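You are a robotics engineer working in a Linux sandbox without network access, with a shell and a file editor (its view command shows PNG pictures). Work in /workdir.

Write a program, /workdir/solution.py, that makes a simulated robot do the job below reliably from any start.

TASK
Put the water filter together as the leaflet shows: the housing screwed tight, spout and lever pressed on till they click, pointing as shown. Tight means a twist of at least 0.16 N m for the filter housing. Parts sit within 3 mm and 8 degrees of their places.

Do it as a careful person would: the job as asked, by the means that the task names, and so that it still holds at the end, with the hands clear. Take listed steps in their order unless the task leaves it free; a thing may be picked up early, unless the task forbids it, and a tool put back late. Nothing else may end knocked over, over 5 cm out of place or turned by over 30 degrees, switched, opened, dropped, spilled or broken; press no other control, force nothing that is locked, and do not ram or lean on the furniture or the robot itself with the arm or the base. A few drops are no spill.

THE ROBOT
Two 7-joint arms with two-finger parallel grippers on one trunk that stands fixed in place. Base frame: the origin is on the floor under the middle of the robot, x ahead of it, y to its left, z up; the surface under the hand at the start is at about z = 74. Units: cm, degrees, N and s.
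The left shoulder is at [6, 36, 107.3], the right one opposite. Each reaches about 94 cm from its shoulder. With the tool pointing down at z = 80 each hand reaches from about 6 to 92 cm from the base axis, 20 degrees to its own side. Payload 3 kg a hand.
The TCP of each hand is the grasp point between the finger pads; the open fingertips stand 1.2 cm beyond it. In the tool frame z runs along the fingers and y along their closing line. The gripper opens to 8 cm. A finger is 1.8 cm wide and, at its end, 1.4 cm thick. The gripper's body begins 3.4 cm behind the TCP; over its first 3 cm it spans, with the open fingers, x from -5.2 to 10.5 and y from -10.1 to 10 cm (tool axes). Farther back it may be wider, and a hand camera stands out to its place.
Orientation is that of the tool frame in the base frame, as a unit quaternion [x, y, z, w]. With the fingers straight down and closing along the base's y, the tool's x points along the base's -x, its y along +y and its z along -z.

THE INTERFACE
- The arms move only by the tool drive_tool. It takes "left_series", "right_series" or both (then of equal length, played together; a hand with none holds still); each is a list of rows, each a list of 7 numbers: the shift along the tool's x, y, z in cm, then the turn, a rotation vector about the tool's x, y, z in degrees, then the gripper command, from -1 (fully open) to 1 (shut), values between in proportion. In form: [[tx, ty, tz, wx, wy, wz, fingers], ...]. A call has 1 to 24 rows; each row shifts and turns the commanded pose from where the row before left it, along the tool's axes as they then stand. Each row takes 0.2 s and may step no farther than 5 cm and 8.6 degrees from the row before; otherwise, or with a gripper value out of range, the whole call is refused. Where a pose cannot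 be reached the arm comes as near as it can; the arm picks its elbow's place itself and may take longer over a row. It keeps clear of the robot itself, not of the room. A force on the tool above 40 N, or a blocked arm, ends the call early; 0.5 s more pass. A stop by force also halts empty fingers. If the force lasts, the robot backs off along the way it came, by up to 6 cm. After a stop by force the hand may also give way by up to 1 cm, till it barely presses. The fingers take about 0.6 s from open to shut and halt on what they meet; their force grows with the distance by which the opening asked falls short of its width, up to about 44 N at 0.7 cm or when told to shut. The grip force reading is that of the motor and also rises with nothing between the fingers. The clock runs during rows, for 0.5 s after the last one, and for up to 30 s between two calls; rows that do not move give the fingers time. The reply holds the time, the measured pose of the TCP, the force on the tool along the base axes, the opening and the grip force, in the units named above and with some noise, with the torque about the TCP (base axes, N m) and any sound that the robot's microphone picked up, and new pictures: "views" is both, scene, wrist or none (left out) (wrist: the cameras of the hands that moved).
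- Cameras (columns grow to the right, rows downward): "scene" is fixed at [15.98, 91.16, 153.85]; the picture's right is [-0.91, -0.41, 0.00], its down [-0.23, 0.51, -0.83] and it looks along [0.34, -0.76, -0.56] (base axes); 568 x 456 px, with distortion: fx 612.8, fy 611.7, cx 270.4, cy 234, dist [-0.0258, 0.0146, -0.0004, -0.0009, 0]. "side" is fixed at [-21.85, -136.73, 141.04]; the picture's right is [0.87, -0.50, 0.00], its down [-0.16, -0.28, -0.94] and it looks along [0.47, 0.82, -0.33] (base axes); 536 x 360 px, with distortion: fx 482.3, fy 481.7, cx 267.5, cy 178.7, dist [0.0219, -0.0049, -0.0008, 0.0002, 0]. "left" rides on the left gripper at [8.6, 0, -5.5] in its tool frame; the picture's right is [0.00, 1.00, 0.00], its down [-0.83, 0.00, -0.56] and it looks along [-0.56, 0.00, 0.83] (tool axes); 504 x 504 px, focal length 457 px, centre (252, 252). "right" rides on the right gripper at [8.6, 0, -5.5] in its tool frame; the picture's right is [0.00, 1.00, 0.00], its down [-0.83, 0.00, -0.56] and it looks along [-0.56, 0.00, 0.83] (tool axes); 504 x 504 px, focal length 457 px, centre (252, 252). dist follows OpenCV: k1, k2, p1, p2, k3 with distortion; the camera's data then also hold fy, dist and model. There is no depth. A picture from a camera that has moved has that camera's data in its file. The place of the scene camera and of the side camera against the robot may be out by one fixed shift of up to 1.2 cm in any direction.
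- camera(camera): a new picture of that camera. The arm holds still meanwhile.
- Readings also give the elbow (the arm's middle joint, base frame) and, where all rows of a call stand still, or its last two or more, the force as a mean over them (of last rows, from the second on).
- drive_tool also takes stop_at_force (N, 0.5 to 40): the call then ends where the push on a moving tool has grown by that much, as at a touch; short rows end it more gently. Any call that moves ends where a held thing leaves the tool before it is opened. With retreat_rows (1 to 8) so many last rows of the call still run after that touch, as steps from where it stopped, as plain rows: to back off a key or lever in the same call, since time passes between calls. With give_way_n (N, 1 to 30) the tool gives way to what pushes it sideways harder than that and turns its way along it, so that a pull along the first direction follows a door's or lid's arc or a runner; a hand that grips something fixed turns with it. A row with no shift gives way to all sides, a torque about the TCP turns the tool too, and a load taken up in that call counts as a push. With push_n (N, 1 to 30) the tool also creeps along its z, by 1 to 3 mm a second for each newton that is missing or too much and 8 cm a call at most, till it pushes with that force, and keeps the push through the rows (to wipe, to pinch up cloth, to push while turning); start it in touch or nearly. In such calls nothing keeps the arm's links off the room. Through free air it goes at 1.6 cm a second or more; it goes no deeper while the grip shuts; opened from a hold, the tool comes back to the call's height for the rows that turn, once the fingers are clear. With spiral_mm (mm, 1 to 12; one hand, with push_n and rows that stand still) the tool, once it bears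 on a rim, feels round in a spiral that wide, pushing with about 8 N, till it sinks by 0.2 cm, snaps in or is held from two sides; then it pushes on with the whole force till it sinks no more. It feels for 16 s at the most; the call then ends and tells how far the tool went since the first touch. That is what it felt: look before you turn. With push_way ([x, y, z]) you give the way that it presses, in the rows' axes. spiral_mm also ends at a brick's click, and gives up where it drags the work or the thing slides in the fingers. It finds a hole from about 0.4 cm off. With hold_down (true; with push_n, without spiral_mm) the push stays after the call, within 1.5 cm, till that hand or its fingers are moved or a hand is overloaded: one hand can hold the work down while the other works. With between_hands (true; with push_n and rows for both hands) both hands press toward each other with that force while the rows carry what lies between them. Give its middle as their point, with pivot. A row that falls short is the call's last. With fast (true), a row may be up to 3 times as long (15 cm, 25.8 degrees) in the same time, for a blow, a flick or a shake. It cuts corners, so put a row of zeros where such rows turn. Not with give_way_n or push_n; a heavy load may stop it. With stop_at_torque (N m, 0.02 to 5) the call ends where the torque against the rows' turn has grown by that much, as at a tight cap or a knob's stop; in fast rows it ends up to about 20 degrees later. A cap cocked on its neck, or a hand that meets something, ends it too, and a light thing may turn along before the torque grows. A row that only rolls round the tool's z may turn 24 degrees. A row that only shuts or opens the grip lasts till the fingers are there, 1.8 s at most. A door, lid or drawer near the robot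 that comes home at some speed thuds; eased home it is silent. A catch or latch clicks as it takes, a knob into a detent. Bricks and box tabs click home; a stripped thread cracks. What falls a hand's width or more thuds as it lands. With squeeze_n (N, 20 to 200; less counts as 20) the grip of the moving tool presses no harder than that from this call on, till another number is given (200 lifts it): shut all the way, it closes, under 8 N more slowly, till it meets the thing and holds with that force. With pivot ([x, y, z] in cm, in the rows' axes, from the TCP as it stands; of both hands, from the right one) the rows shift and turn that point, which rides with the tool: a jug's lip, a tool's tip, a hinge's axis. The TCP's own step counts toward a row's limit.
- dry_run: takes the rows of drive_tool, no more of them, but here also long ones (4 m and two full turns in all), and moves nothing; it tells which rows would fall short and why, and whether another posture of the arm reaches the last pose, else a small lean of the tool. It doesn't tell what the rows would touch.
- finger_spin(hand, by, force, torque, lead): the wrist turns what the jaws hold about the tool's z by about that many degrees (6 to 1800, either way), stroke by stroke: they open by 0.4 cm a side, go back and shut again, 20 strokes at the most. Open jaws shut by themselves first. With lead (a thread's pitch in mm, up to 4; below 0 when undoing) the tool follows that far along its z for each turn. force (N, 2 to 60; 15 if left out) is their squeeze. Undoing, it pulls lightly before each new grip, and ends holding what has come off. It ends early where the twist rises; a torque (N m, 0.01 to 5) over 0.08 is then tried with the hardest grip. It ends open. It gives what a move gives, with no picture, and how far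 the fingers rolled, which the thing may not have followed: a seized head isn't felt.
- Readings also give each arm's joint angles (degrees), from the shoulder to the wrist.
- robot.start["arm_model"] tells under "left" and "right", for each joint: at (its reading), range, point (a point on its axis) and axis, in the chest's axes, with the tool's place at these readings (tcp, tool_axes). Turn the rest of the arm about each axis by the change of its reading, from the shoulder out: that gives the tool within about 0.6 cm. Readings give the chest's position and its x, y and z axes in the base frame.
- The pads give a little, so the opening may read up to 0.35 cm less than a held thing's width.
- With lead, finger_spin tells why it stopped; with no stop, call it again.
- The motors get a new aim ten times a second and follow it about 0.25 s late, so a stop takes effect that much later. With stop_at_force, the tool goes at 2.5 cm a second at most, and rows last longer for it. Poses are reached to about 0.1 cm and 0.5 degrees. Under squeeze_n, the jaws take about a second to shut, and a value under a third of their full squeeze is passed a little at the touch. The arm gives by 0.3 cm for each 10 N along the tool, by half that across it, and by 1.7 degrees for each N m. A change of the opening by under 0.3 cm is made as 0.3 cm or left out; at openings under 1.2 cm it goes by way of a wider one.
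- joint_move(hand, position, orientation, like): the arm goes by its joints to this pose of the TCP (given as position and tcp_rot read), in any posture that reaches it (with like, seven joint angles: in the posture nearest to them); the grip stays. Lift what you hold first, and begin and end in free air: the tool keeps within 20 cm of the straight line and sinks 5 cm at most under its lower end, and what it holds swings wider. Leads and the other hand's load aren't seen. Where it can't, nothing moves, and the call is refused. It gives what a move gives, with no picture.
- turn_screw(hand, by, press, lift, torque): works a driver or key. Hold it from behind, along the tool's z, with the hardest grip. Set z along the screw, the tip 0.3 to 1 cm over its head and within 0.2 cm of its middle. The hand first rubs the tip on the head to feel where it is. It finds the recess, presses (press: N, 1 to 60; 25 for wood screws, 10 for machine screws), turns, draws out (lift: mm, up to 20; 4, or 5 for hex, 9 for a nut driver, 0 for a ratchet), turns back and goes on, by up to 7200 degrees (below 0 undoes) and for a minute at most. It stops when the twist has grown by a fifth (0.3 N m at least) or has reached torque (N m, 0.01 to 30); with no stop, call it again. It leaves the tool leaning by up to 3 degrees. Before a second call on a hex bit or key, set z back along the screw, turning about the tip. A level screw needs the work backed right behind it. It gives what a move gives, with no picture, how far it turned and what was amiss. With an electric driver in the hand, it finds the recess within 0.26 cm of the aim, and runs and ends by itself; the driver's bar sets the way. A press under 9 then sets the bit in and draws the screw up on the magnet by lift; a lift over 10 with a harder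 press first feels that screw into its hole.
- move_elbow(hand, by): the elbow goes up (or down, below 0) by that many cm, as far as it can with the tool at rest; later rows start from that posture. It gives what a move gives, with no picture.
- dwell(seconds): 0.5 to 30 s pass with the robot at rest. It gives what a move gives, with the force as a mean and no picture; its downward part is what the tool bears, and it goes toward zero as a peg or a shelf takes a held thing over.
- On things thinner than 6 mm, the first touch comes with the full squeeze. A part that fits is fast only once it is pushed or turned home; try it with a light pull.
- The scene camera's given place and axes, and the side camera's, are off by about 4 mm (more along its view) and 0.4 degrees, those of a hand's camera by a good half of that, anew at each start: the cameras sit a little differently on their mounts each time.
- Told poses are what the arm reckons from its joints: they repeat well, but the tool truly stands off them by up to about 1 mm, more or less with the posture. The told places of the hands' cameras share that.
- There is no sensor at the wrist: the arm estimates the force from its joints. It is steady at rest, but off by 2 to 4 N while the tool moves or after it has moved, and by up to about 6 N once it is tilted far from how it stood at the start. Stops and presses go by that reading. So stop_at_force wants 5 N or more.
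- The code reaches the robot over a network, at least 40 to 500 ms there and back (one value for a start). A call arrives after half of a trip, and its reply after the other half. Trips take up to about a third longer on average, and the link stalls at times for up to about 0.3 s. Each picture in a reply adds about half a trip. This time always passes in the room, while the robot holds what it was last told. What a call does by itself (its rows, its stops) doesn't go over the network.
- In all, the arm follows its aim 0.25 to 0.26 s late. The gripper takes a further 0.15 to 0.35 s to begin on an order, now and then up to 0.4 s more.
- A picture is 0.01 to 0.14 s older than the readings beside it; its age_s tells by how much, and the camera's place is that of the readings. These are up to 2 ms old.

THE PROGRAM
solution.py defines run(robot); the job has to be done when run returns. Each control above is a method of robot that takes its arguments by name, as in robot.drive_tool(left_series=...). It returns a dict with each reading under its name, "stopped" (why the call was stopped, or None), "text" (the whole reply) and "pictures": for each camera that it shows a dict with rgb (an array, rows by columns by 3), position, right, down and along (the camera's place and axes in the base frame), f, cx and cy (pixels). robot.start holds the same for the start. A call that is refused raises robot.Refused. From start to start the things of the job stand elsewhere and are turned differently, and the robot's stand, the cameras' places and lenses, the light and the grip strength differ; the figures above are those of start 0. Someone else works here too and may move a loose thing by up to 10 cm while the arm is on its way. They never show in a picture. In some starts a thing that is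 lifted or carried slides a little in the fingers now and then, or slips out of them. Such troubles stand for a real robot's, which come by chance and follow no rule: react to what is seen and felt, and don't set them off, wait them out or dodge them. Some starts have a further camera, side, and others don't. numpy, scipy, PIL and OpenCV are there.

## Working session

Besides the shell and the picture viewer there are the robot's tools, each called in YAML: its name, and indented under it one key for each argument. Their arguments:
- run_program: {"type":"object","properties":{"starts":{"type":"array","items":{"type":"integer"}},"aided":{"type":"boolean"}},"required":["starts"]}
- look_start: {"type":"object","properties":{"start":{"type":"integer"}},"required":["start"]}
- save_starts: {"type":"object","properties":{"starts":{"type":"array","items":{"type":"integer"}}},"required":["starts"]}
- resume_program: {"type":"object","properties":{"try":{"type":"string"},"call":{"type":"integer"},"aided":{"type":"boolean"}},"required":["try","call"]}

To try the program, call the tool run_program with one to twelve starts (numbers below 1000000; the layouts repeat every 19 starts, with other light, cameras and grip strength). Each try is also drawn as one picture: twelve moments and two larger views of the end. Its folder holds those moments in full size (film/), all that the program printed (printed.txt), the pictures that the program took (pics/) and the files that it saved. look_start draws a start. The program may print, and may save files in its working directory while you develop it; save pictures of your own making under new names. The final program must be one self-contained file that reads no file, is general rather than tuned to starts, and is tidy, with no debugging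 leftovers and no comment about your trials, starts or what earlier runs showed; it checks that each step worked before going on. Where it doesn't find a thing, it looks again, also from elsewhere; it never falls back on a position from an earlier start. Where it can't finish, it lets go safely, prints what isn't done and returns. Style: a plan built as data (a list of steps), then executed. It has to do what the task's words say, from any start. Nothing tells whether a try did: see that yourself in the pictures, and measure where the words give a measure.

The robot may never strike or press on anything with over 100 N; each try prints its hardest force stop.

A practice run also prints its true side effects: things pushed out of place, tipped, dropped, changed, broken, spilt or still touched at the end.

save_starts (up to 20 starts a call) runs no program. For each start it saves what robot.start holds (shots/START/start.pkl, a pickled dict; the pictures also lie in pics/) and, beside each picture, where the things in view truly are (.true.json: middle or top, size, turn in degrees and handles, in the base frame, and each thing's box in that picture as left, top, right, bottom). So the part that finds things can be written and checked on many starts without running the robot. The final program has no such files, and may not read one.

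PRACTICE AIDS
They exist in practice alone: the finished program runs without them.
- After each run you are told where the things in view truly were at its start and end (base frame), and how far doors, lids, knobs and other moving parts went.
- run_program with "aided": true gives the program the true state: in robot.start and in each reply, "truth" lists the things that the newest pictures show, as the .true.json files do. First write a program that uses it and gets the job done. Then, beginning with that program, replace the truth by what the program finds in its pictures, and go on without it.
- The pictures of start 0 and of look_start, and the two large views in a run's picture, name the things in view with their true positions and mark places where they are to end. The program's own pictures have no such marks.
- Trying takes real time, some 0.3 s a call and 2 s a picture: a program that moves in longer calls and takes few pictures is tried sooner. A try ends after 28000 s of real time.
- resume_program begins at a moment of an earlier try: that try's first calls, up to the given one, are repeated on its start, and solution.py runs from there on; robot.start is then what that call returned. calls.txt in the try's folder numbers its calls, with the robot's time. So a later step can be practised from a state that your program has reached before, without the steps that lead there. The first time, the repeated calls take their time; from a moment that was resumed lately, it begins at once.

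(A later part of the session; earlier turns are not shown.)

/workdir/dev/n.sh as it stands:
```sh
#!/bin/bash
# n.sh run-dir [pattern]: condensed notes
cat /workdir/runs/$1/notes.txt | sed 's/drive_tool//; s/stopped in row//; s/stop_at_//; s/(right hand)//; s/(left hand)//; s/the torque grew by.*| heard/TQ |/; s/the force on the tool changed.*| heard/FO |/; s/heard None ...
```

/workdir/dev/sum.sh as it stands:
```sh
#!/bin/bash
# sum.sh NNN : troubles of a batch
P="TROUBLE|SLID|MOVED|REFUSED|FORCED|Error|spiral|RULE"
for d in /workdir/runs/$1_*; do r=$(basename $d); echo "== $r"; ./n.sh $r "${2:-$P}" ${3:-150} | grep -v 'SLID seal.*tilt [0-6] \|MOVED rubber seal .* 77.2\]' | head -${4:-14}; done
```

run_program:
  starts: [123,88,129,130,131,132,133,134]
  aided: true

```text
start 123: the program ran to its end; ended at 419 s after 239 calls; force stops 0; side effects: none; picture: runs/050_start123/film.png
truly, at the start (base frame, cm): water filter base middle [53.9, 7.4, 76.9], turned 10.0 degrees; rubber seal middle [44.1, 21.6, 74.6], turned 122.0 degrees; carbon cartridge middle [33.8, 6.9, 77.6], turned -56.0 degrees; pleated sleeve middle [37.2, 31.5, 78.2], turned 124.0 degrees; cartridge stopper middle [51.6, -21.0, 75.3], turned 65.0 degrees; filter housing middle [46.7, -9.9, 77.6], turned 84.0 degrees; filter spout middle [33.3, -14.6, 81.1], turned -104.0 degrees; filter lever middle [30.3, 16.6, 74.9], turned 174.0 degrees; upper tier middle [52.5, -35.0, 75.6], turned -180.0 degrees; leaflet middle [77.6, 11.5, 87.3], turned -92.0 degrees; divider middle [36.5, -37.9, 77.0], turned -180.0 degrees; spout stand middle [34.5, -10.1, 75.3], turned -104.0 degrees; inner lid middle [52.5, -44.5, 74.9], turned -180.0 degrees; divider middle [36.5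, -42.1, 77.0], turned -180.0 degrees; divider rack middle [36.5, -40.0, 75.1], turned -90.0 degrees; sesame brittle packet middle [43.5, 46.8, 75.3], turned -2.0 degrees
truly, at the end (base frame, cm): water filter base middle [54.5, 7.4, 76.9], turned 7.0 degrees; rubber seal middle [51.3, 6.1, 77.2], turned 114.0 degrees; carbon cartridge middle [51.4, 6.1, 81.4], turned -62.0 degrees; pleated sleeve middle [51.4, 6.1, 80.8], turned 117.0 degrees; cartridge stopper middle [51.4, 6.1, 85.5], turned 58.0 degrees; filter housing middle [51.3, 6.1, 83.1], turned 171.0 degrees; filter spout middle [62.0, 9.3, 83.0], turned 8.0 degrees; filter lever middle [59.5, 3.4, 78.0], turned 8.0 degrees; divider middle [36.5, -42.1, 77.0], turned -180.0 degrees; sesame brittle packet middle [43.5, 46.8, 75.3], turned -2.0 degrees; divider middle [36.5, -37.9, 77.0], turned -180.0 degrees; omelette cup middle [37.5, -64.5, 76.1], turned -99.0 degrees; rice tier middle [49.5, -60.0, 76.1], turned -90.0 degrees; divider rack middle [36.5, -40.0, 75.1], turned -90.0 degrees; inner lid middle [52.5, -44.5, 74.9], turned -180.0 degrees; bean cup middle [37.0, -74.0, 76.1], turned -84.0 degrees

start 88: the program ran to its end; ended at 508 s after 253 calls; force stops 0; side effects: none; picture: runs/050_start88/film.png
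truly, at the start (base frame, cm): water filter base middle [57.4, 2.3, 76.9], turned 2.0 degrees; rubber seal middle [46.8, 13.2, 74.6], turned 84.0 degrees; carbon cartridge middle [43.6, -3.3, 77.6], turned -126.0 degrees; pleated sleeve middle [53.7, 25.6, 78.2], turned -68.0 degrees; cartridge stopper middle [39.5, 3.9, 75.4], turned 90.0 degrees; filter housing middle [61.4, -16.0, 77.6], turned -112.0 degrees; filter spout middle [39.0, -26.4, 81.1], turned -121.0 degrees; filter lever middle [42.1, 6.0, 74.9], turned -125.0 degrees; upper tier middle [57.5, -40.0, 75.6], turned -180.0 degrees; leaflet middle [82.0, -6.8, 87.3], turned -83.0 degrees; spout stand middle [41.4, -22.4, 75.3], turned -121.0 degrees; inner lid middle [57.5, -49.5, 74.9], turned -180.0 degrees; divider middle [41.5, -42.9, 77.0], turned -180.0 degrees; divider middle [41.5, -47.1, 77.0], turned -180.0 degrees; divider rack middle [41.5, -45.0, 75.1], turned -90.0 degrees; sesame brittle packet middle [48.5, 41.8, 75.3], turned -2.0 degrees
truly, at the end (base frame, cm): water filter base middle [56.9, 2.2, 76.9], turned 3.0 degrees; rubber seal middle [53.6, 1.1, 77.2], turned 75.0 degrees; carbon cartridge middle [53.6, 1.2, 81.4], turned -122.0 degrees; pleated sleeve middle [53.7, 1.2, 80.8], turned -65.0 degrees; cartridge stopper middle [53.7, 1.2, 85.5], turned 89.0 degrees; filter housing middle [53.6, 1.1, 83.1], turned -162.0 degrees; filter spout middle [64.5, 3.5, 83.0], turned 3.0 degrees; filter lever middle [61.5, -2.2, 78.0], turned 1.0 degrees; divider middle [41.5, -47.1, 77.0], turned -180.0 degrees; divider middle [41.5, -42.9, 77.0], turned -180.0 degrees; divider rack middle [41.5, -45.0, 75.1], turned -90.0 degrees; teal mailer right inner wall middle [43.5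, 51.9, 74.1], turned to 0.0 degrees (shut 90.0, open 0.0); teal mailer right wall top middle [43.5, 54.8, 74.1], turned to 0.0 degrees (shut 90.0, open 0.0); teal mailer right front ear middle [35.6, 58.4, 74.1], turned to -0.0 degrees (shut 90.0, open 0.0); teal mailer right outer wall middle [43.5, 57.8, 74.1], turned to -0.0 degrees (shut 90.0, open 0.0); sesame brittle packet middle [48.5, 41.8, 75.3], turned -2.0 degrees
truly, parts that move: teal mailer right inner wall turns from 90 (shut) to 0 (open) degrees: 0 at the start, 0 to 0 on the way, 0 at the end; teal mailer right wall top turns from 90 (shut) to 0 (open) degrees: 0 at the start, 0 to 0 on the way, 0 at the end; teal mailer right front ear turns from 90 (shut) to 0 (open) degrees: -0 at the start, -0 to -0 on the way, -0 at the end; teal mailer right outer wall turns from 90 (shut) to 0 (open) degrees: -0 at the start, -0 to -0 on the way, -0 at the end; teal mailer right back ear turns from 90 (shut) to 0 (open) degrees: 0 at the start, 0 to 0 on the way, 0 at the end; teal mailer front wall turns from 90 (shut) to 0 (open) degrees: 0 at the start, 0 to 0 on the way, 0 at the end; teal mailer right lid wing turns from 90 (shut) to 0 (open) degrees: 0 at the start, 0 to 0 on the way, 0 at the end
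Setback while trying to put the sleeve on: the sleeve is not where it was

start 129: the program ran to its end; ended at 471 s after 237 calls; force stops 0; side effects: none; picture: runs/050_start129/film.png
truly, at the start (base frame, cm): water filter base middle [63.6, -2.1, 76.9], turned 180.0 degrees; rubber seal middle [37.5, -8.7, 74.6], turned -179.0 degrees; carbon cartridge middle [55.1, 15.2, 77.6], turned -57.0 degrees; pleated sleeve middle [70.4, 21.3, 78.2], turned 84.0 degrees; cartridge stopper middle [48.3, -25.4, 75.3], turned 36.0 degrees; filter housing middle [41.2, 8.8, 77.6], turned 135.0 degrees; filter spout middle [48.9, -12.0, 81.1], turned -98.0 degrees; filter lever middle [56.5, 27.9, 74.9], turned 101.0 degrees; divider middle [46.5, -37.9, 77.0], turned -180.0 degrees; divider middle [46.5, -42.1, 77.0], turned -180.0 degrees; divider rack middle [46.5, -40.0, 75.1], turned -90.0 degrees; spout stand middle [49.6, -7.4, 75.3], turned -98.0 degrees; upper tier middle [62.5, -35.0, 75.6], turned -180.0 degrees; inner lid middle [62.5, -44.5, 74.9], turned -180.0 degrees; sesame brittle packet middle [53.5, 46.8, 75.3], turned -2.0 degrees; leaflet middle [89.0, 5.4, 87.3], turned -98.0 degrees
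truly, at the end (base frame, cm): water filter base middle [63.5, -1.8, 76.9], turned 178.0 degrees; rubber seal middle [66.8, -1.1, 77.2], turned -179.0 degrees; carbon cartridge middle [66.8, -1.1, 81.4], turned -60.0 degrees; pleated sleeve middle [66.8, -1.1, 80.8], turned 82.0 degrees; cartridge stopper middle [66.8, -1.0, 85.5], turned 34.0 degrees; filter housing middle [66.8, -1.1, 83.1], turned 176.0 degrees; filter spout middle [55.8, -2.4, 83.0], turned 178.0 degrees; filter lever middle [59.2, 2.9, 78.0], turned 177.0 degrees; divider middle [46.5, -42.1, 77.0], turned -180.0 degrees; divider middle [46.5, -37.9, 77.0], turned -180.0 degrees; omelette cup middle [47.5, -64.5, 76.1], turned -99.0 degrees; teal mailer right inner wall middle [48.5, 56.9, 74.1], turned to 0.0 degrees (shut 90.0, open 0.0); teal mailer right front ear middle [40.6, 63.4, 74.1], turned to -0.0 degrees (shut 90.0, open 0.0); divider rack middle [46.5, -40.0, 75.1], turned -90.0 degrees; sesame brittle packet middle [53.5, 46.8, 75.3], turned -2.0 degrees; teal mailer right outer wall middle [48.5, 62.8, 74.1], turned to -0.0 degrees (shut 90.0, open 0.0)
truly, parts that move: teal mailer right inner wall turns from 90 (shut) to 0 (open) degrees: 0 at the start, 0 to 0 on the way, 0 at the end; teal mailer right front ear turns from 90 (shut) to 0 (open) degrees: -0 at the start, -0 to -0 on the way, -0 at the end; teal mailer right outer wall turns from 90 (shut) to 0 (open) degrees: -0 at the start, -0 to -0 on the way, -0 at the end; teal mailer right back ear turns from 90 (shut) to 0 (open) degrees: 0 at the start, 0 to 0 on the way, 0 at the end; teal mailer front wall turns from 90 (shut) to 0 (open) degrees: 0 at the start, 0 to 0 on the way, 0 at the end

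start 130: the program ran to its end; ended at 414 s after 229 calls; force stops 0; side effects: none; picture: runs/050_start130/film.png
truly, at the start (base frame, cm): water filter base middle [58.6, 7.8, 76.9], turned 99.0 degrees; rubber seal middle [39.3, 17.1, 74.6], turned 63.0 degrees; carbon cartridge middle [71.6, 21.0, 77.6], turned 105.0 degrees; pleated sleeve middle [60.0, 30.4, 78.2], turned 120.0 degrees; cartridge stopper middle [39.8, -5.8, 75.3], turned -121.0 degrees; filter housing middle [67.8, -10.6, 77.6], turned 168.0 degrees; filter spout middle [54.3, -17.6, 81.1], turned -82.0 degrees; filter lever middle [45.8, 18.4, 74.9], turned 94.0 degrees; sesame brittle packet middle [53.5, 46.8, 75.3], turned -2.0 degrees; upper tier middle [62.5, -35.0, 75.6], turned -180.0 degrees; spout stand middle [53.6, -13.0, 75.3], turned -82.0 degrees; divider middle [46.5, -37.9, 77.0], turned -180.0 degrees; inner lid middle [62.5, -44.5, 74.9], turned -180.0 degrees; divider middle [46.5, -42.1, 77.0], turned -180.0 degrees; divider rack middle [46.5, -40.0, 75.1], turned -90.0 degrees; teal mailer right inner wall middle [48.5, 56.9, 74.1], turned to 0.0 degrees (shut 90.0, open 0.0)
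truly, at the end (base frame, cm): water filter base middle [58.7, 7.8, 76.9], turned 99.0 degrees; rubber seal middle [60.0, 4.6, 77.2], turned 54.0 degrees; carbon cartridge middle [60.0, 4.6, 81.4], turned 94.0 degrees; pleated sleeve middle [59.9, 4.6, 80.8], turned 113.0 degrees; cartridge stopper middle [60.0, 4.7, 85.5], turned -112.0 degrees; filter housing middle [60.0, 4.6, 83.1], turned 115.0 degrees; filter spout middle [56.6, 15.2, 83.0], turned 99.0 degrees; filter lever middle [62.5, 12.9, 78.0], turned 100.0 degrees; divider middle [46.5, -42.1, 77.0], turned -180.0 degrees; divider middle [46.5, -37.9, 77.0], turned -180.0 degrees; omelette cup middle [47.5, -64.5, 76.1], turned -99.0 degrees; teal mailer right inner wall middle [48.5, 56.9, 74.1], turned to 0.0 degrees (shut 90.0, open 0.0); teal mailer right wall top middle [48.5, 59.8, 74.1], turned to 0.0 degrees (shut 90.0, open 0.0); divider rack middle [46.5, -40.0, 75.1], turned -90.0 degrees; sesame brittle packet middle [53.5, 46.8, 75.3], turned -2.0 degrees; teal mailer right outer wall middle [48.5, 62.8, 74.1], turned to -0.0 degrees (shut 90.0, open 0.0)
truly, parts that move: teal mailer right inner wall turns from 90 (shut) to 0 (open) degrees: 0 at the start, 0 to 0 on the way, 0 at the end; teal mailer right front ear turns from 90 (shut) to 0 (open) degrees: -0 at the start, -0 to -0 on the way, -0 at the end; teal mailer right wall top turns from 90 (shut) to 0 (open) degrees: 0 at the start, 0 to 0 on the way, 0 at the end; teal mailer right outer wall turns from 90 (shut) to 0 (open) degrees: -0 at the start, -0 to -0 on the way, -0 at the end; teal mailer right back ear turns from 90 (shut) to 0 (open) degrees: 0 at the start, 0 to 0 on the way, 0 at the end; teal mailer front wall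 turns from 90 (shut) to 0 (open) degrees: 0 at the start, 0 to 0 on the way, 0 at the end; teal mailer right lid wing turns from 90 (shut) to 0 (open) degrees: 0 at the start, 0 to 0 on the way, 0 at the end

start 131: the program ran to its end; ended at 454 s after 248 calls; force stops 0; side effects: none; picture: runs/050_start131/film.png
truly, at the start (base frame, cm): water filter base middle [58.7, -12.6, 76.9], turned -63.0 degrees; rubber seal middle [46.6, 11.0, 74.6], turned -167.0 degrees; carbon cartridge middle [41.5, -13.0, 77.6], turned 52.0 degrees; pleated sleeve middle [51.8, 4.4, 78.2], turned -52.0 degrees; cartridge stopper middle [42.4, -0.6, 75.3], turned 53.0 degrees; filter housing middle [54.7, -37.7, 77.6], turned -17.0 degrees; filter spout middle [40.8, -29.2, 81.1], turned -81.0 degrees; filter lever middle [40.4, 11.2, 74.9], turned 164.0 degrees; spout stand middle [40.0, -24.6, 75.3], turned -81.0 degrees; divider middle [41.5, -52.9, 77.0], turned -180.0 degrees; divider middle [41.5, -57.1, 77.0], turned -180.0 degrees; divider rack middle [41.5, -55.0, 75.1], turned -90.0 degrees; sesame brittle packet middle [48.5, 31.8, 75.3], turned -2.0 degrees; upper tier middle [57.5, -50.0, 75.6], turned -180.0 degrees; leaflet middle [80.1, -4.6, 87.3], turned -90.0 degrees; inner lid middle [57.5, -59.5, 74.9], turned -180.0 degrees
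truly, at the end (base frame, cm): water filter base middle [58.4, -12.3, 76.9], turned -65.0 degrees; rubber seal middle [56.2, -9.6, 77.2], turned 174.0 degrees; carbon cartridge middle [56.3, -9.7, 81.4], turned 59.0 degrees; pleated sleeve middle [56.3, -9.6, 80.8], turned -57.0 degrees; cartridge stopper middle [56.3, -9.6, 85.5], turned 46.0 degrees; filter housing middle [56.2, -9.7, 83.1], turned -149.0 degrees; filter spout middle [62.5, -18.8, 83.0], turned -64.0 degrees; filter lever middle [56.2, -18.3, 78.0], turned -65.0 degrees; divider middle [41.5, -52.9, 77.0], turned -180.0 degrees; divider middle [41.5, -57.1, 77.0], turned -180.0 degrees; divider rack middle [41.5, -55.0, 75.1], turned -90.0 degrees; teal mailer right front ear middle [35.6, 48.4, 74.1], turned to -0.0 degrees (shut 90.0, open 0.0); teal mailer right outer wall middle [43.5, 47.7, 74.1], turned to -0.0 degrees (shut 90.0, open 0.0); teal mailer front wall middle [35.5, 59.0, 74.1], turned to 0.0 degrees (shut 90.0, open 0.0); teal mailer middle [43.5, 59.0, 74.1], turned -90.0 degrees; teal mailer right wall top middle [43.5, 44.8, 74.1], turned to 0.0 degrees (shut 90.0, open 0.0)
truly, parts that move: teal mailer right inner wall turns from 90 (shut) to 0 (open) degrees: 0 at the start, 0 to 0 on the way, 0 at the end; teal mailer right front ear turns from 90 (shut) to 0 (open) degrees: -0 at the start, -0 to -0 on the way, -0 at the end; teal mailer right outer wall turns from 90 (shut) to 0 (open) degrees: -0 at the start, -0 to -0 on the way, -0 at the end; teal mailer front wall turns from 90 (shut) to 0 (open) degrees: 0 at the start, 0 to 0 on the way, 0 at the end; teal mailer right wall top turns from 90 (shut) to 0 (open) degrees: 0 at the start, 0 to 0 on the way, 0 at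 the end; teal mailer right back ear turns from 90 (shut) to 0 (open) degrees: 0 at the start, 0 to 0 on the way, 0 at the end; teal mailer back wall turns from 90 (shut) to 0 (open) degrees: -0 at the start, -0 to -0 on the way, -0 at the end
Setback while trying to put the stopper on: the stopper is not where it was

start 132: the program ran to its end; ended at 469 s after 241 calls; force stops 0; side effects: none; picture: runs/050_start132/film.png
truly, at the start (base frame, cm): water filter base middle [59.2, -7.9, 76.9], turned 12.0 degrees; rubber seal middle [55.6, 26.1, 74.6], turned -92.0 degrees; carbon cartridge middle [61.5, 18.1, 77.6], turned -106.0 degrees; pleated sleeve middle [49.9, 17.6, 78.2], turned 5.0 degrees; cartridge stopper middle [42.3, 18.0, 75.3], turned 87.0 degrees; filter housing middle [40.3, 8.6, 77.6], turned -7.0 degrees; filter spout middle [41.1, -25.6, 81.1], turned -73.0 degrees; filter lever middle [57.0, 6.5, 74.9], turned 175.0 degrees; spout stand middle [39.7, -21.1, 75.3], turned -73.0 degrees; sesame brittle packet middle [48.5, 41.8, 75.3], turned -2.0 degrees; divider middle [41.5, -42.9, 77.0], turned -180.0 degrees; upper tier middle [57.5, -40.0, 75.6], turned -180.0 degrees; divider middle [41.5, -47.1, 77.0], turned -180.0 degrees; divider rack middle [41.5, -45.0, 75.1], turned -90.0 degrees; leaflet middle [84.1, 7.7, 87.3], turned -92.0 degrees; inner lid middle [57.5, -49.5, 74.9], turned -180.0 degrees
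truly, at the end (base frame, cm): water filter base middle [59.3, -8.1, 76.9], turned 14.0 degrees; rubber seal middle [56.3, -9.8, 77.2], turned -97.0 degrees; carbon cartridge middle [56.3, -9.8, 81.4], turned -106.0 degrees; pleated sleeve middle [56.3, -9.7, 80.8], turned 4.0 degrees; cartridge stopper middle [56.3, -9.8, 85.5], turned 87.0 degrees; filter housing middle [56.3, -9.8, 83.1], turned 136.0 degrees; filter spout middle [66.5, -5.4, 83.0], turned 14.0 degrees; filter lever middle [64.8, -11.4, 78.0], turned 14.0 degrees; divider middle [41.5, -47.1, 77.0], turned -180.0 degrees; divider middle [41.5, -42.9, 77.0], turned -180.0 degrees; divider rack middle [41.5, -45.0, 75.1], turned -90.0 degrees; teal mailer right inner wall middle [43.5, 51.8, 74.1], turned to 0.0 degrees (shut 90.0, open 0.0); teal mailer right wall top middle [43.5, 54.8, 74.1], turned to 0.0 degrees (shut 90.0, open 0.0); teal mailer right front ear middle [35.6, 58.4, 74.1], turned to -0.0 degrees (shut 90.0, open 0.0); teal mailer right outer wall middle [43.5, 57.7, 74.1], turned to -0.0 degrees (shut 90.0, open 0.0); sesame brittle packet middle [48.5, 41.8, 75.3], turned -2.0 degrees
truly, parts that move: teal mailer right inner wall turns from 90 (shut) to 0 (open) degrees: 0 at the start, 0 to 0 on the way, 0 at the end; teal mailer right wall top turns from 90 (shut) to 0 (open) degrees: 0 at the start, 0 to 0 on the way, 0 at the end; teal mailer right front ear turns from 90 (shut) to 0 (open) degrees: -0 at the start, -0 to -0 on the way, -0 at the end; teal mailer right outer wall turns from 90 (shut) to 0 (open) degrees: -0 at the start, -0 to -0 on the way, -0 at the end; teal mailer right back ear turns from 90 (shut) to 0 (open) degrees: 0 at the start, 0 to 0 on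 the way, 0 at the end; teal mailer front wall turns from 90 (shut) to 0 (open) degrees: 0 at the start, 0 to 0 on the way, 0 at the end; teal mailer right lid wing turns from 90 (shut) to 0 (open) degrees: 0 at the start, 0 to 0 on the way, 0 at the end

start 133: the program ran to its end; ended at 505 s after 263 calls; force stops 0; side effects: none; picture: runs/050_start133/film.png
truly, at the start (base frame, cm): water filter base middle [65.0, -3.1, 76.9], turned -177.0 degrees; rubber seal middle [57.9, -19.3, 74.6], turned 9.0 degrees; carbon cartridge middle [52.9, 12.5, 77.6], turned 59.0 degrees; pleated sleeve middle [53.6, 21.9, 78.2], turned 71.0 degrees; cartridge stopper middle [40.0, -17.3, 75.3], turned -10.0 degrees; filter housing middle [69.0, -21.6, 77.6], turned 28.0 degrees; filter spout middle [50.9, -25.1, 81.1], turned -60.0 degrees; filter lever middle [48.4, -2.5, 74.9], turned -171.0 degrees; sesame brittle packet middle [53.5, 36.8, 75.3], turned -2.0 degrees; upper tier middle [62.5, -45.0, 75.6], turned -180.0 degrees; divider middle [46.5, -47.9, 77.0], turned -180.0 degrees; spout stand middle [48.6, -21.0, 75.3], turned -60.0 degrees; divider middle [46.5, -52.1, 77.0], turned -180.0 degrees; divider rack middle [46.5, -50.0, 75.1], turned -90.0 degrees; inner lid middle [62.5, -54.5, 74.9], turned -180.0 degrees; teal mailer right inner wall middle [48.5, 46.9, 74.1], turned to 0.0 degrees (shut 90.0, open 0.0)
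truly, at the end (base frame, cm): water filter base middle [65.4, -2.5, 76.9], turned -177.0 degrees; rubber seal middle [68.7, -1.4, 77.2], turned -26.0 degrees; carbon cartridge middle [68.7, -1.4, 81.4], turned 63.0 degrees; pleated sleeve middle [68.8, -1.4, 80.8], turned 74.0 degrees; cartridge stopper middle [68.8, -1.4, 85.5], turned -7.0 degrees; filter housing middle [68.7, -1.4, 83.1], turned 139.0 degrees; filter spout middle [57.8, -3.9, 83.0], turned -176.0 degrees; filter lever middle [60.7, 1.8, 78.0], turned -177.0 degrees; divider middle [46.5, -52.1, 77.0], turned -180.0 degrees; divider middle [46.5, -47.9, 77.0], turned -180.0 degrees; teal mailer right front ear middle [40.6, 53.4, 74.1], turned to -0.0 degrees (shut 90.0, open 0.0); divider rack middle [46.5, -50.0, 75.1], turned -90.0 degrees; teal mailer right outer wall middle [48.5, 52.8, 74.1], turned to -0.0 degrees (shut 90.0, open 0.0); teal mailer right wall top middle [48.5, 49.8, 74.1], turned to 0.0 degrees (shut 90.0, open 0.0); teal mailer right inner wall middle [48.5, 46.9, 74.1], turned to 0.0 degrees (shut 90.0, open 0.0); teal mailer front wall middle [40.5, 64.0, 74.1], turned to 0.0 degrees (shut 90.0, open 0.0)
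truly, parts that move: teal mailer right inner wall turns from 90 (shut) to 0 (open) degrees: 0 at the start, 0 to 0 on the way, 0 at the end; teal mailer right front ear turns from 90 (shut) to 0 (open) degrees: -0 at the start, -0 to -0 on the way, -0 at the end; teal mailer right outer wall turns from 90 (shut) to 0 (open) degrees: -0 at the start, -0 to -0 on the way, -0 at the end; teal mailer right wall top turns from 90 (shut) to 0 (open) degrees: 0 at the start, 0 to 0 on the way, 0 at the end; teal mailer front wall turns from 90 (shut) to 0 (open) degrees: 0 at the start, 0 to 0 on the way, 0 at the end; teal mailer right back ear turns from 90 (shut) to 0 (open) degrees: 0 at the start, 0 to 0 on the way, 0 at the end; teal mailer right lid wing turns from 90 (shut) to 0 (open) degrees: 0 at the start, 0 to 0 on the way, 0 at the end

start 134: the program ran to its end; ended at 523 s after 248 calls; force stops 0; side effects: none; picture: runs/050_start134/film.png
truly, at the start (base frame, cm): water filter base middle [53.6, 5.1, 76.9], turned -115.0 degrees; rubber seal middle [37.3, 25.8, 74.6], turned -2.0 degrees; carbon cartridge middle [28.8, 12.6, 77.6], turned 120.0 degrees; pleated sleeve middle [55.8, 27.7, 78.2], turned -58.0 degrees; cartridge stopper middle [51.5, -22.8, 75.3], turned 180.0 degrees; filter housing middle [32.8, 0.0, 77.6], turned 42.0 degrees; filter spout middle [37.2, -26.1, 81.1], turned -89.0 degrees; filter lever middle [38.1, 19.1, 74.9], turned 124.0 degrees; upper tier middle [52.5, -40.0, 75.6], turned -180.0 degrees; divider middle [36.5, -42.9, 77.0], turned -180.0 degrees; divider middle [36.5, -47.1, 77.0], turned -180.0 degrees; inner lid middle [52.5, -49.5, 74.9], turned -180.0 degrees; divider rack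 middle [36.5, -45.0, 75.1], turned -90.0 degrees; spout stand middle [37.1, -21.4, 75.3], turned -89.0 degrees; rice tier middle [49.5, -65.0, 76.1], turned -90.0 degrees; leaflet middle [76.7, -8.2, 87.3], turned -88.0 degrees
truly, at the end (base frame, cm): water filter base middle [53.7, 5.4, 76.9], turned -116.0 degrees; rubber seal middle [54.4, 8.8, 77.2], turned -16.0 degrees; carbon cartridge middle [54.4, 8.7, 81.4], turned 125.0 degrees; pleated sleeve middle [54.4, 8.6, 80.8], turned -68.0 degrees; cartridge stopper middle [54.4, 8.7, 85.5], turned -176.0 degrees; filter housing middle [54.4, 8.7, 83.1], turned -115.0 degrees; filter spout middle [51.2, -1.9, 83.0], turned -116.0 degrees; filter lever middle [47.7, 3.3, 78.0], turned -116.0 degrees; divider middle [36.5, -47.1, 77.0], turned -180.0 degrees; divider middle [36.5, -42.9, 77.0], turned -180.0 degrees; teal mailer right inner wall middle [38.5, 51.8, 74.1], turned to 0.0 degrees (shut 90.0, open 0.0); teal mailer right wall top middle [38.5, 54.8, 74.1], turned to 0.0 degrees (shut 90.0, open 0.0); divider rack middle [36.5, -45.0, 75.1], turned -90.0 degrees; teal mailer right outer wall middle [38.5, 57.8, 74.1], turned to -0.0 degrees (shut 90.0, open 0.0); sesame brittle packet middle [43.5, 41.8, 75.3], turned -2.0 degrees; teal mailer right front ear middle [30.6, 58.4, 74.1], turned to -0.0 degrees (shut 90.0, open 0.0)
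truly, parts that move: teal mailer right inner wall turns from 90 (shut) to 0 (open) degrees: 0 at the start, 0 to 0 on the way, 0 at the end; teal mailer right wall top turns from 90 (shut) to 0 (open) degrees: 0 at the start, 0 to 0 on the way, 0 at the end; teal mailer right outer wall turns from 90 (shut) to 0 (open) degrees: -0 at the start, -0 to -0 on the way, -0 at the end; teal mailer right front ear turns from 90 (shut) to 0 (open) degrees: -0 at the start, -0 to -0 on the way, -0 at the end; teal mailer right back ear turns from 90 (shut) to 0 (open) degrees: 0 at the start, 0 to 0 on the way, 0 at the end; teal mailer right lid wing turns from 90 (shut) to 0 (open) degrees: 0 at the start, 0 to 0 on the way, 0 at the end
Setback while trying to press the lever on till it clicks: the fingers closed to 0.0 cm, not on the lever
```

```bash
cd /workdir/dev && ./sum.sh 050 "" 170 8; ./n.sh 050_start134 . 175 | awk '/TAKE lever/{f=1} f' | grep -v "note \(stand\|housing\|stopper\|spout\|base\)" | head -30
```

```text
== 050_start123
 32   70.1    *  {'push_n': 8, 'spiral_mm': 3} |  3 : it sank and bears again, or is held from |  z 79.06 F [-0.9, -1.7, -0.5] T [0.1, -0.1, 0.07] w 2.54 j7 -53.9 base [5
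110  182.5   SLID housing [-0.13  0.06  0.52] tilt 86 z 79.3 w 3.78
216  387.3   SLID lever [-0.13 -0.01  0.24] tilt 0 z 89.9 w 2.38
== 050_start129
 32   76.1   SLID seal [-0.1   0.08 -0.22] tilt 9 z 80.1 w 2.44
 33   81.1    *  {'push_n': 8, 'spiral_mm': 3} |  3 : it sank and bears again, or is held from |  z 79.01 F [1.5, -0.1, 1.4] T [-0.28, 0.12, 0.09] w 2.55 j7 -117.4 base [
113  233.7   SLID housing [ 0.18 -0.02  0.49] tilt 1 z 82.3 w 3.83
182  373.8   SLID spout [-0.24 -0.2   0.97] tilt 2 z 82.5 w 0.9
222  446.1    *  {'push_n': 8, 'spiral_mm': 3} |  3 : it sank and bears again, or is held from |  z 78.79 F [2.3, -0.6, -0.3] T [-0.04, 0.18, 0.15] w 2.38 j7 -85.9 base [
== 050_start130
== 050_start131
 35   82.7    *  {'push_n': 8, 'spiral_mm': 3} |  3 : it sank and bears again, or is held fro |  z 78.95 F [-2.9, -1.1, 2.5] T [0.1, -0.04, 0.18] w 2.52 j7 -130.6 base [5
 85  161.7   MOVED cartridge stopper [ 0.4 -3.   0. ] to [42.8, -3.6, 75.3] tilt 0 dyaw 0.0 hand 9
 86  162.9   MOVED cartridge stopper [ 0.9 -6.   0. ] to [43.7, -9.6, 75.3] tilt 0 dyaw 0.0 hand 12
 87  162.9 TROUBLE in take the stopper is not where it was
== 050_start132
217  428.3   SLID lever [ 0.25 -0.03  0.01] tilt 0 z 77.2 w 2.38
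219  436.9   SLID lever [-0.39 -0.07 -0.1 ] tilt 0 z 88.1 w 2.38
== 050_start133
 54  115.2    *  {'push_n': 8, 'spiral_mm': 3} |  3 : it sank and bears again, or is held from |  z 79.83 F [0.4, 2.2, 3.4] T [-0.08, 0.11, -0.06] w 2.47 j7 51.1 base [65
246  477.4   SLID lever [-0.24  0.09 -0.05] tilt 0 z 79.9 w 2.38
== 050_start134
206  436.6   MOVED filter lever [1.6 0.9 0. ] to [39.7, 20.0, 74.9] tilt 1 dyaw 0.0 hand 6
207  439.6   MOVED filter lever [5.  2.6 0. ] to [44.7, 22.6, 74.9] tilt 0 dyaw -8.0 hand 9
208  441.8 TROUBLE in take the fingers closed to 0.0 cm, not on the lever
== 050_start88
 33   82.5    *  {'push_n': 8, 'spiral_mm': 3} |  3 : it sank and bears again, or is held fro |  z 79.05 F [-0.9, 6.1, -0.7] T [-0.33, 0.03, -0.16] w 2.5 j7 -19.8 base [5
 60  127.4   MOVED pleated sleeve [ 5.6 -0.7  0. ] to [59.3, 24.9, 78.2] tilt 0 dyaw 0.0 hand 10
 61  128.7   MOVED pleated sleeve [ 1.8 -0.3  0. ] to [61.1, 24.6, 78.2] tilt 0 dyaw 0.0 hand 11
 62  128.7 TROUBLE in take the sleeve is not where it was
 97  190.7   MOVED cartridge stopper [0.3 0.1 0. ] to [39.8, 4.0, 75.4] tilt 12 dyaw -1.0 hand 1
 97  190.7   MOVED filter lever [ 0.3 -0.1  0. ] to [42.4, 5.9, 74.9] tilt 11 dyaw 1.0 hand 4
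 98  192.0   MOVED filter lever [ 0.4 -0.2  0. ] to [42.8, 5.7, 74.9] tilt 0 dyaw -1.0 hand 4
 99  193.3   SLID stopper [-0.73 -0.01 -0.01] tilt 3 z 77.5 w 1.68
199  419.4 TAKE lever right tilt 20 worth 4.0
205  432.6   note lever [38.02 19.16 74.9 ] h124.0 l0.1 ERR [-0.08  0.06 -0.  ] Y 124.0 tilt 0 sup 0.53 score 1.25
206  436.6   MOVED filter lever [1.6 0.9 0. ] to [39.7, 20.0, 74.9] tilt 1 dyaw 0.0 hand 6
207  439.6   MOVED filter lever [5.  2.6 0. ] to [44.7, 22.6, 74.9] tilt 0 dyaw -8.0 hand 9
208  441.8 TROUBLE in take the fingers closed to 0.0 cm, not on the lever
210  444.9 LOOK_FOR
210  444.9 LOOK_NEAR
216  456.0   note lever [44.67 22.71 74.9 ] h116.6 l0.0 ERR [-0.03  0.11 -0.  ] Y 116.0 tilt 0 sup 0.48 score 1.07
216  456.0 TAKE lever right tilt 20 worth 3.6
221  468.1   note lever [44.63 22.74 74.9 ] h117.0 l0.0 ERR [-0.07  0.14  0.  ] Y 116.0 tilt 0 sup 0.20 score 0.72
226  479.7   load lever [44.68 22.79 77.11] h117.3 l0.4 ERR [-0.02  0.09  0.01] Y 116.0 tilt 0 sup 1.48 w 2.39 inhand [-0.5  -0.    1.57]
226  479.7 SEAT
228  488.9   load lever [47.52  3.46 82.1 ] h-116.5 l0.3 ERR [-0.08  0.06 -0.  ] Y -117.0 tilt 0 sup 1.54 w 2.39 inhand [-0.5  -0.01  1.57]
231  492.8   load lever [47.71  3.39 79.63] h-115.8 l0.8 ERR [-0.09  0.09 -0.07] Y -116.0 tilt 0 sup 1.48 w 2.39 inhand [-0.48 -0.01  1.58]
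233  497.5 POINT_RIGHT
233  497.5   note lever [47.64  3.41 78.35] h-115.8 l0.0 ERR [-0.16  0.11 -1.35] Y -116.0 tilt 0 sup 0.58 score 0.64
236  500.8 SEE_ON_BASE
236  500.8   note lever [47.67  3.44 78.17] h-116.5 l0.1 ERR [-0.03  0.14  0.07] Y -116.0 tilt 0 sup 0.50 score 1.15
236  500.8   seen True
239  506.9 CLICK
240  510.8    *  {'force': 26} |  15 : FO | snap z 78.99 F [-0.6, 0.8, 0.9] T [-0.06, 0.13, -0.13] w 2.37 j7 -78.2 base [53.7, 5.4] -116.0 lever [ 4.5 -3.6  4. ] y0 t0
241  511.9   note lever [47.64  3.42 78.05] h-115.8 l0.0 ERR [-0.06  0.12 -0.05] Y -116.0 tilt 0 sup 0.50 score 1.15
244  515.1 SEE_ON_BASE
244  515.1   note lever [47.63  3.41 77.99] h-116.4 l0.2 ERR [-0.07  0.11 -0.01] Y -116.0 tilt 0 sup 0.52 score 1.17
244  515.1   seen True
```

```bash
cd /workdir/runs; for d in 0[2-9]*_*; do [ -f $d/notes.txt ] || continue; grep -q "FORCED\|TIPPING" $d/notes.txt && continue; n=$(grep -c "slipped out" $d/notes.txt); nd=$(grep -c "Not done" $d/printed.txt); echo "$d $n $nd $(awk '/TAKE/{p=$4} /TROUBLE.*slipped out/{printf "%s ",p}' $d/notes.txt)"; done > /tmp/drops.txt; wc -l < /tmp/drops.txt; awk '$2>0 || $3>0' /tmp/drops.txt
```

```text
72
021_start61 1 0 seal 
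027_start62 1 0 spout 
032_start69 2 2 housing spout 
032_start71 0 1 
032_start76 1 1 housing 
033_start78 1 7 cartridge 
042_start118 1 0 lever 
045_start119 1 0 sleeve 
045_start122 3 0 sleeve housing lever 
049_start119 2 0 cartridge cartridge 
049_start123 0 8 
```

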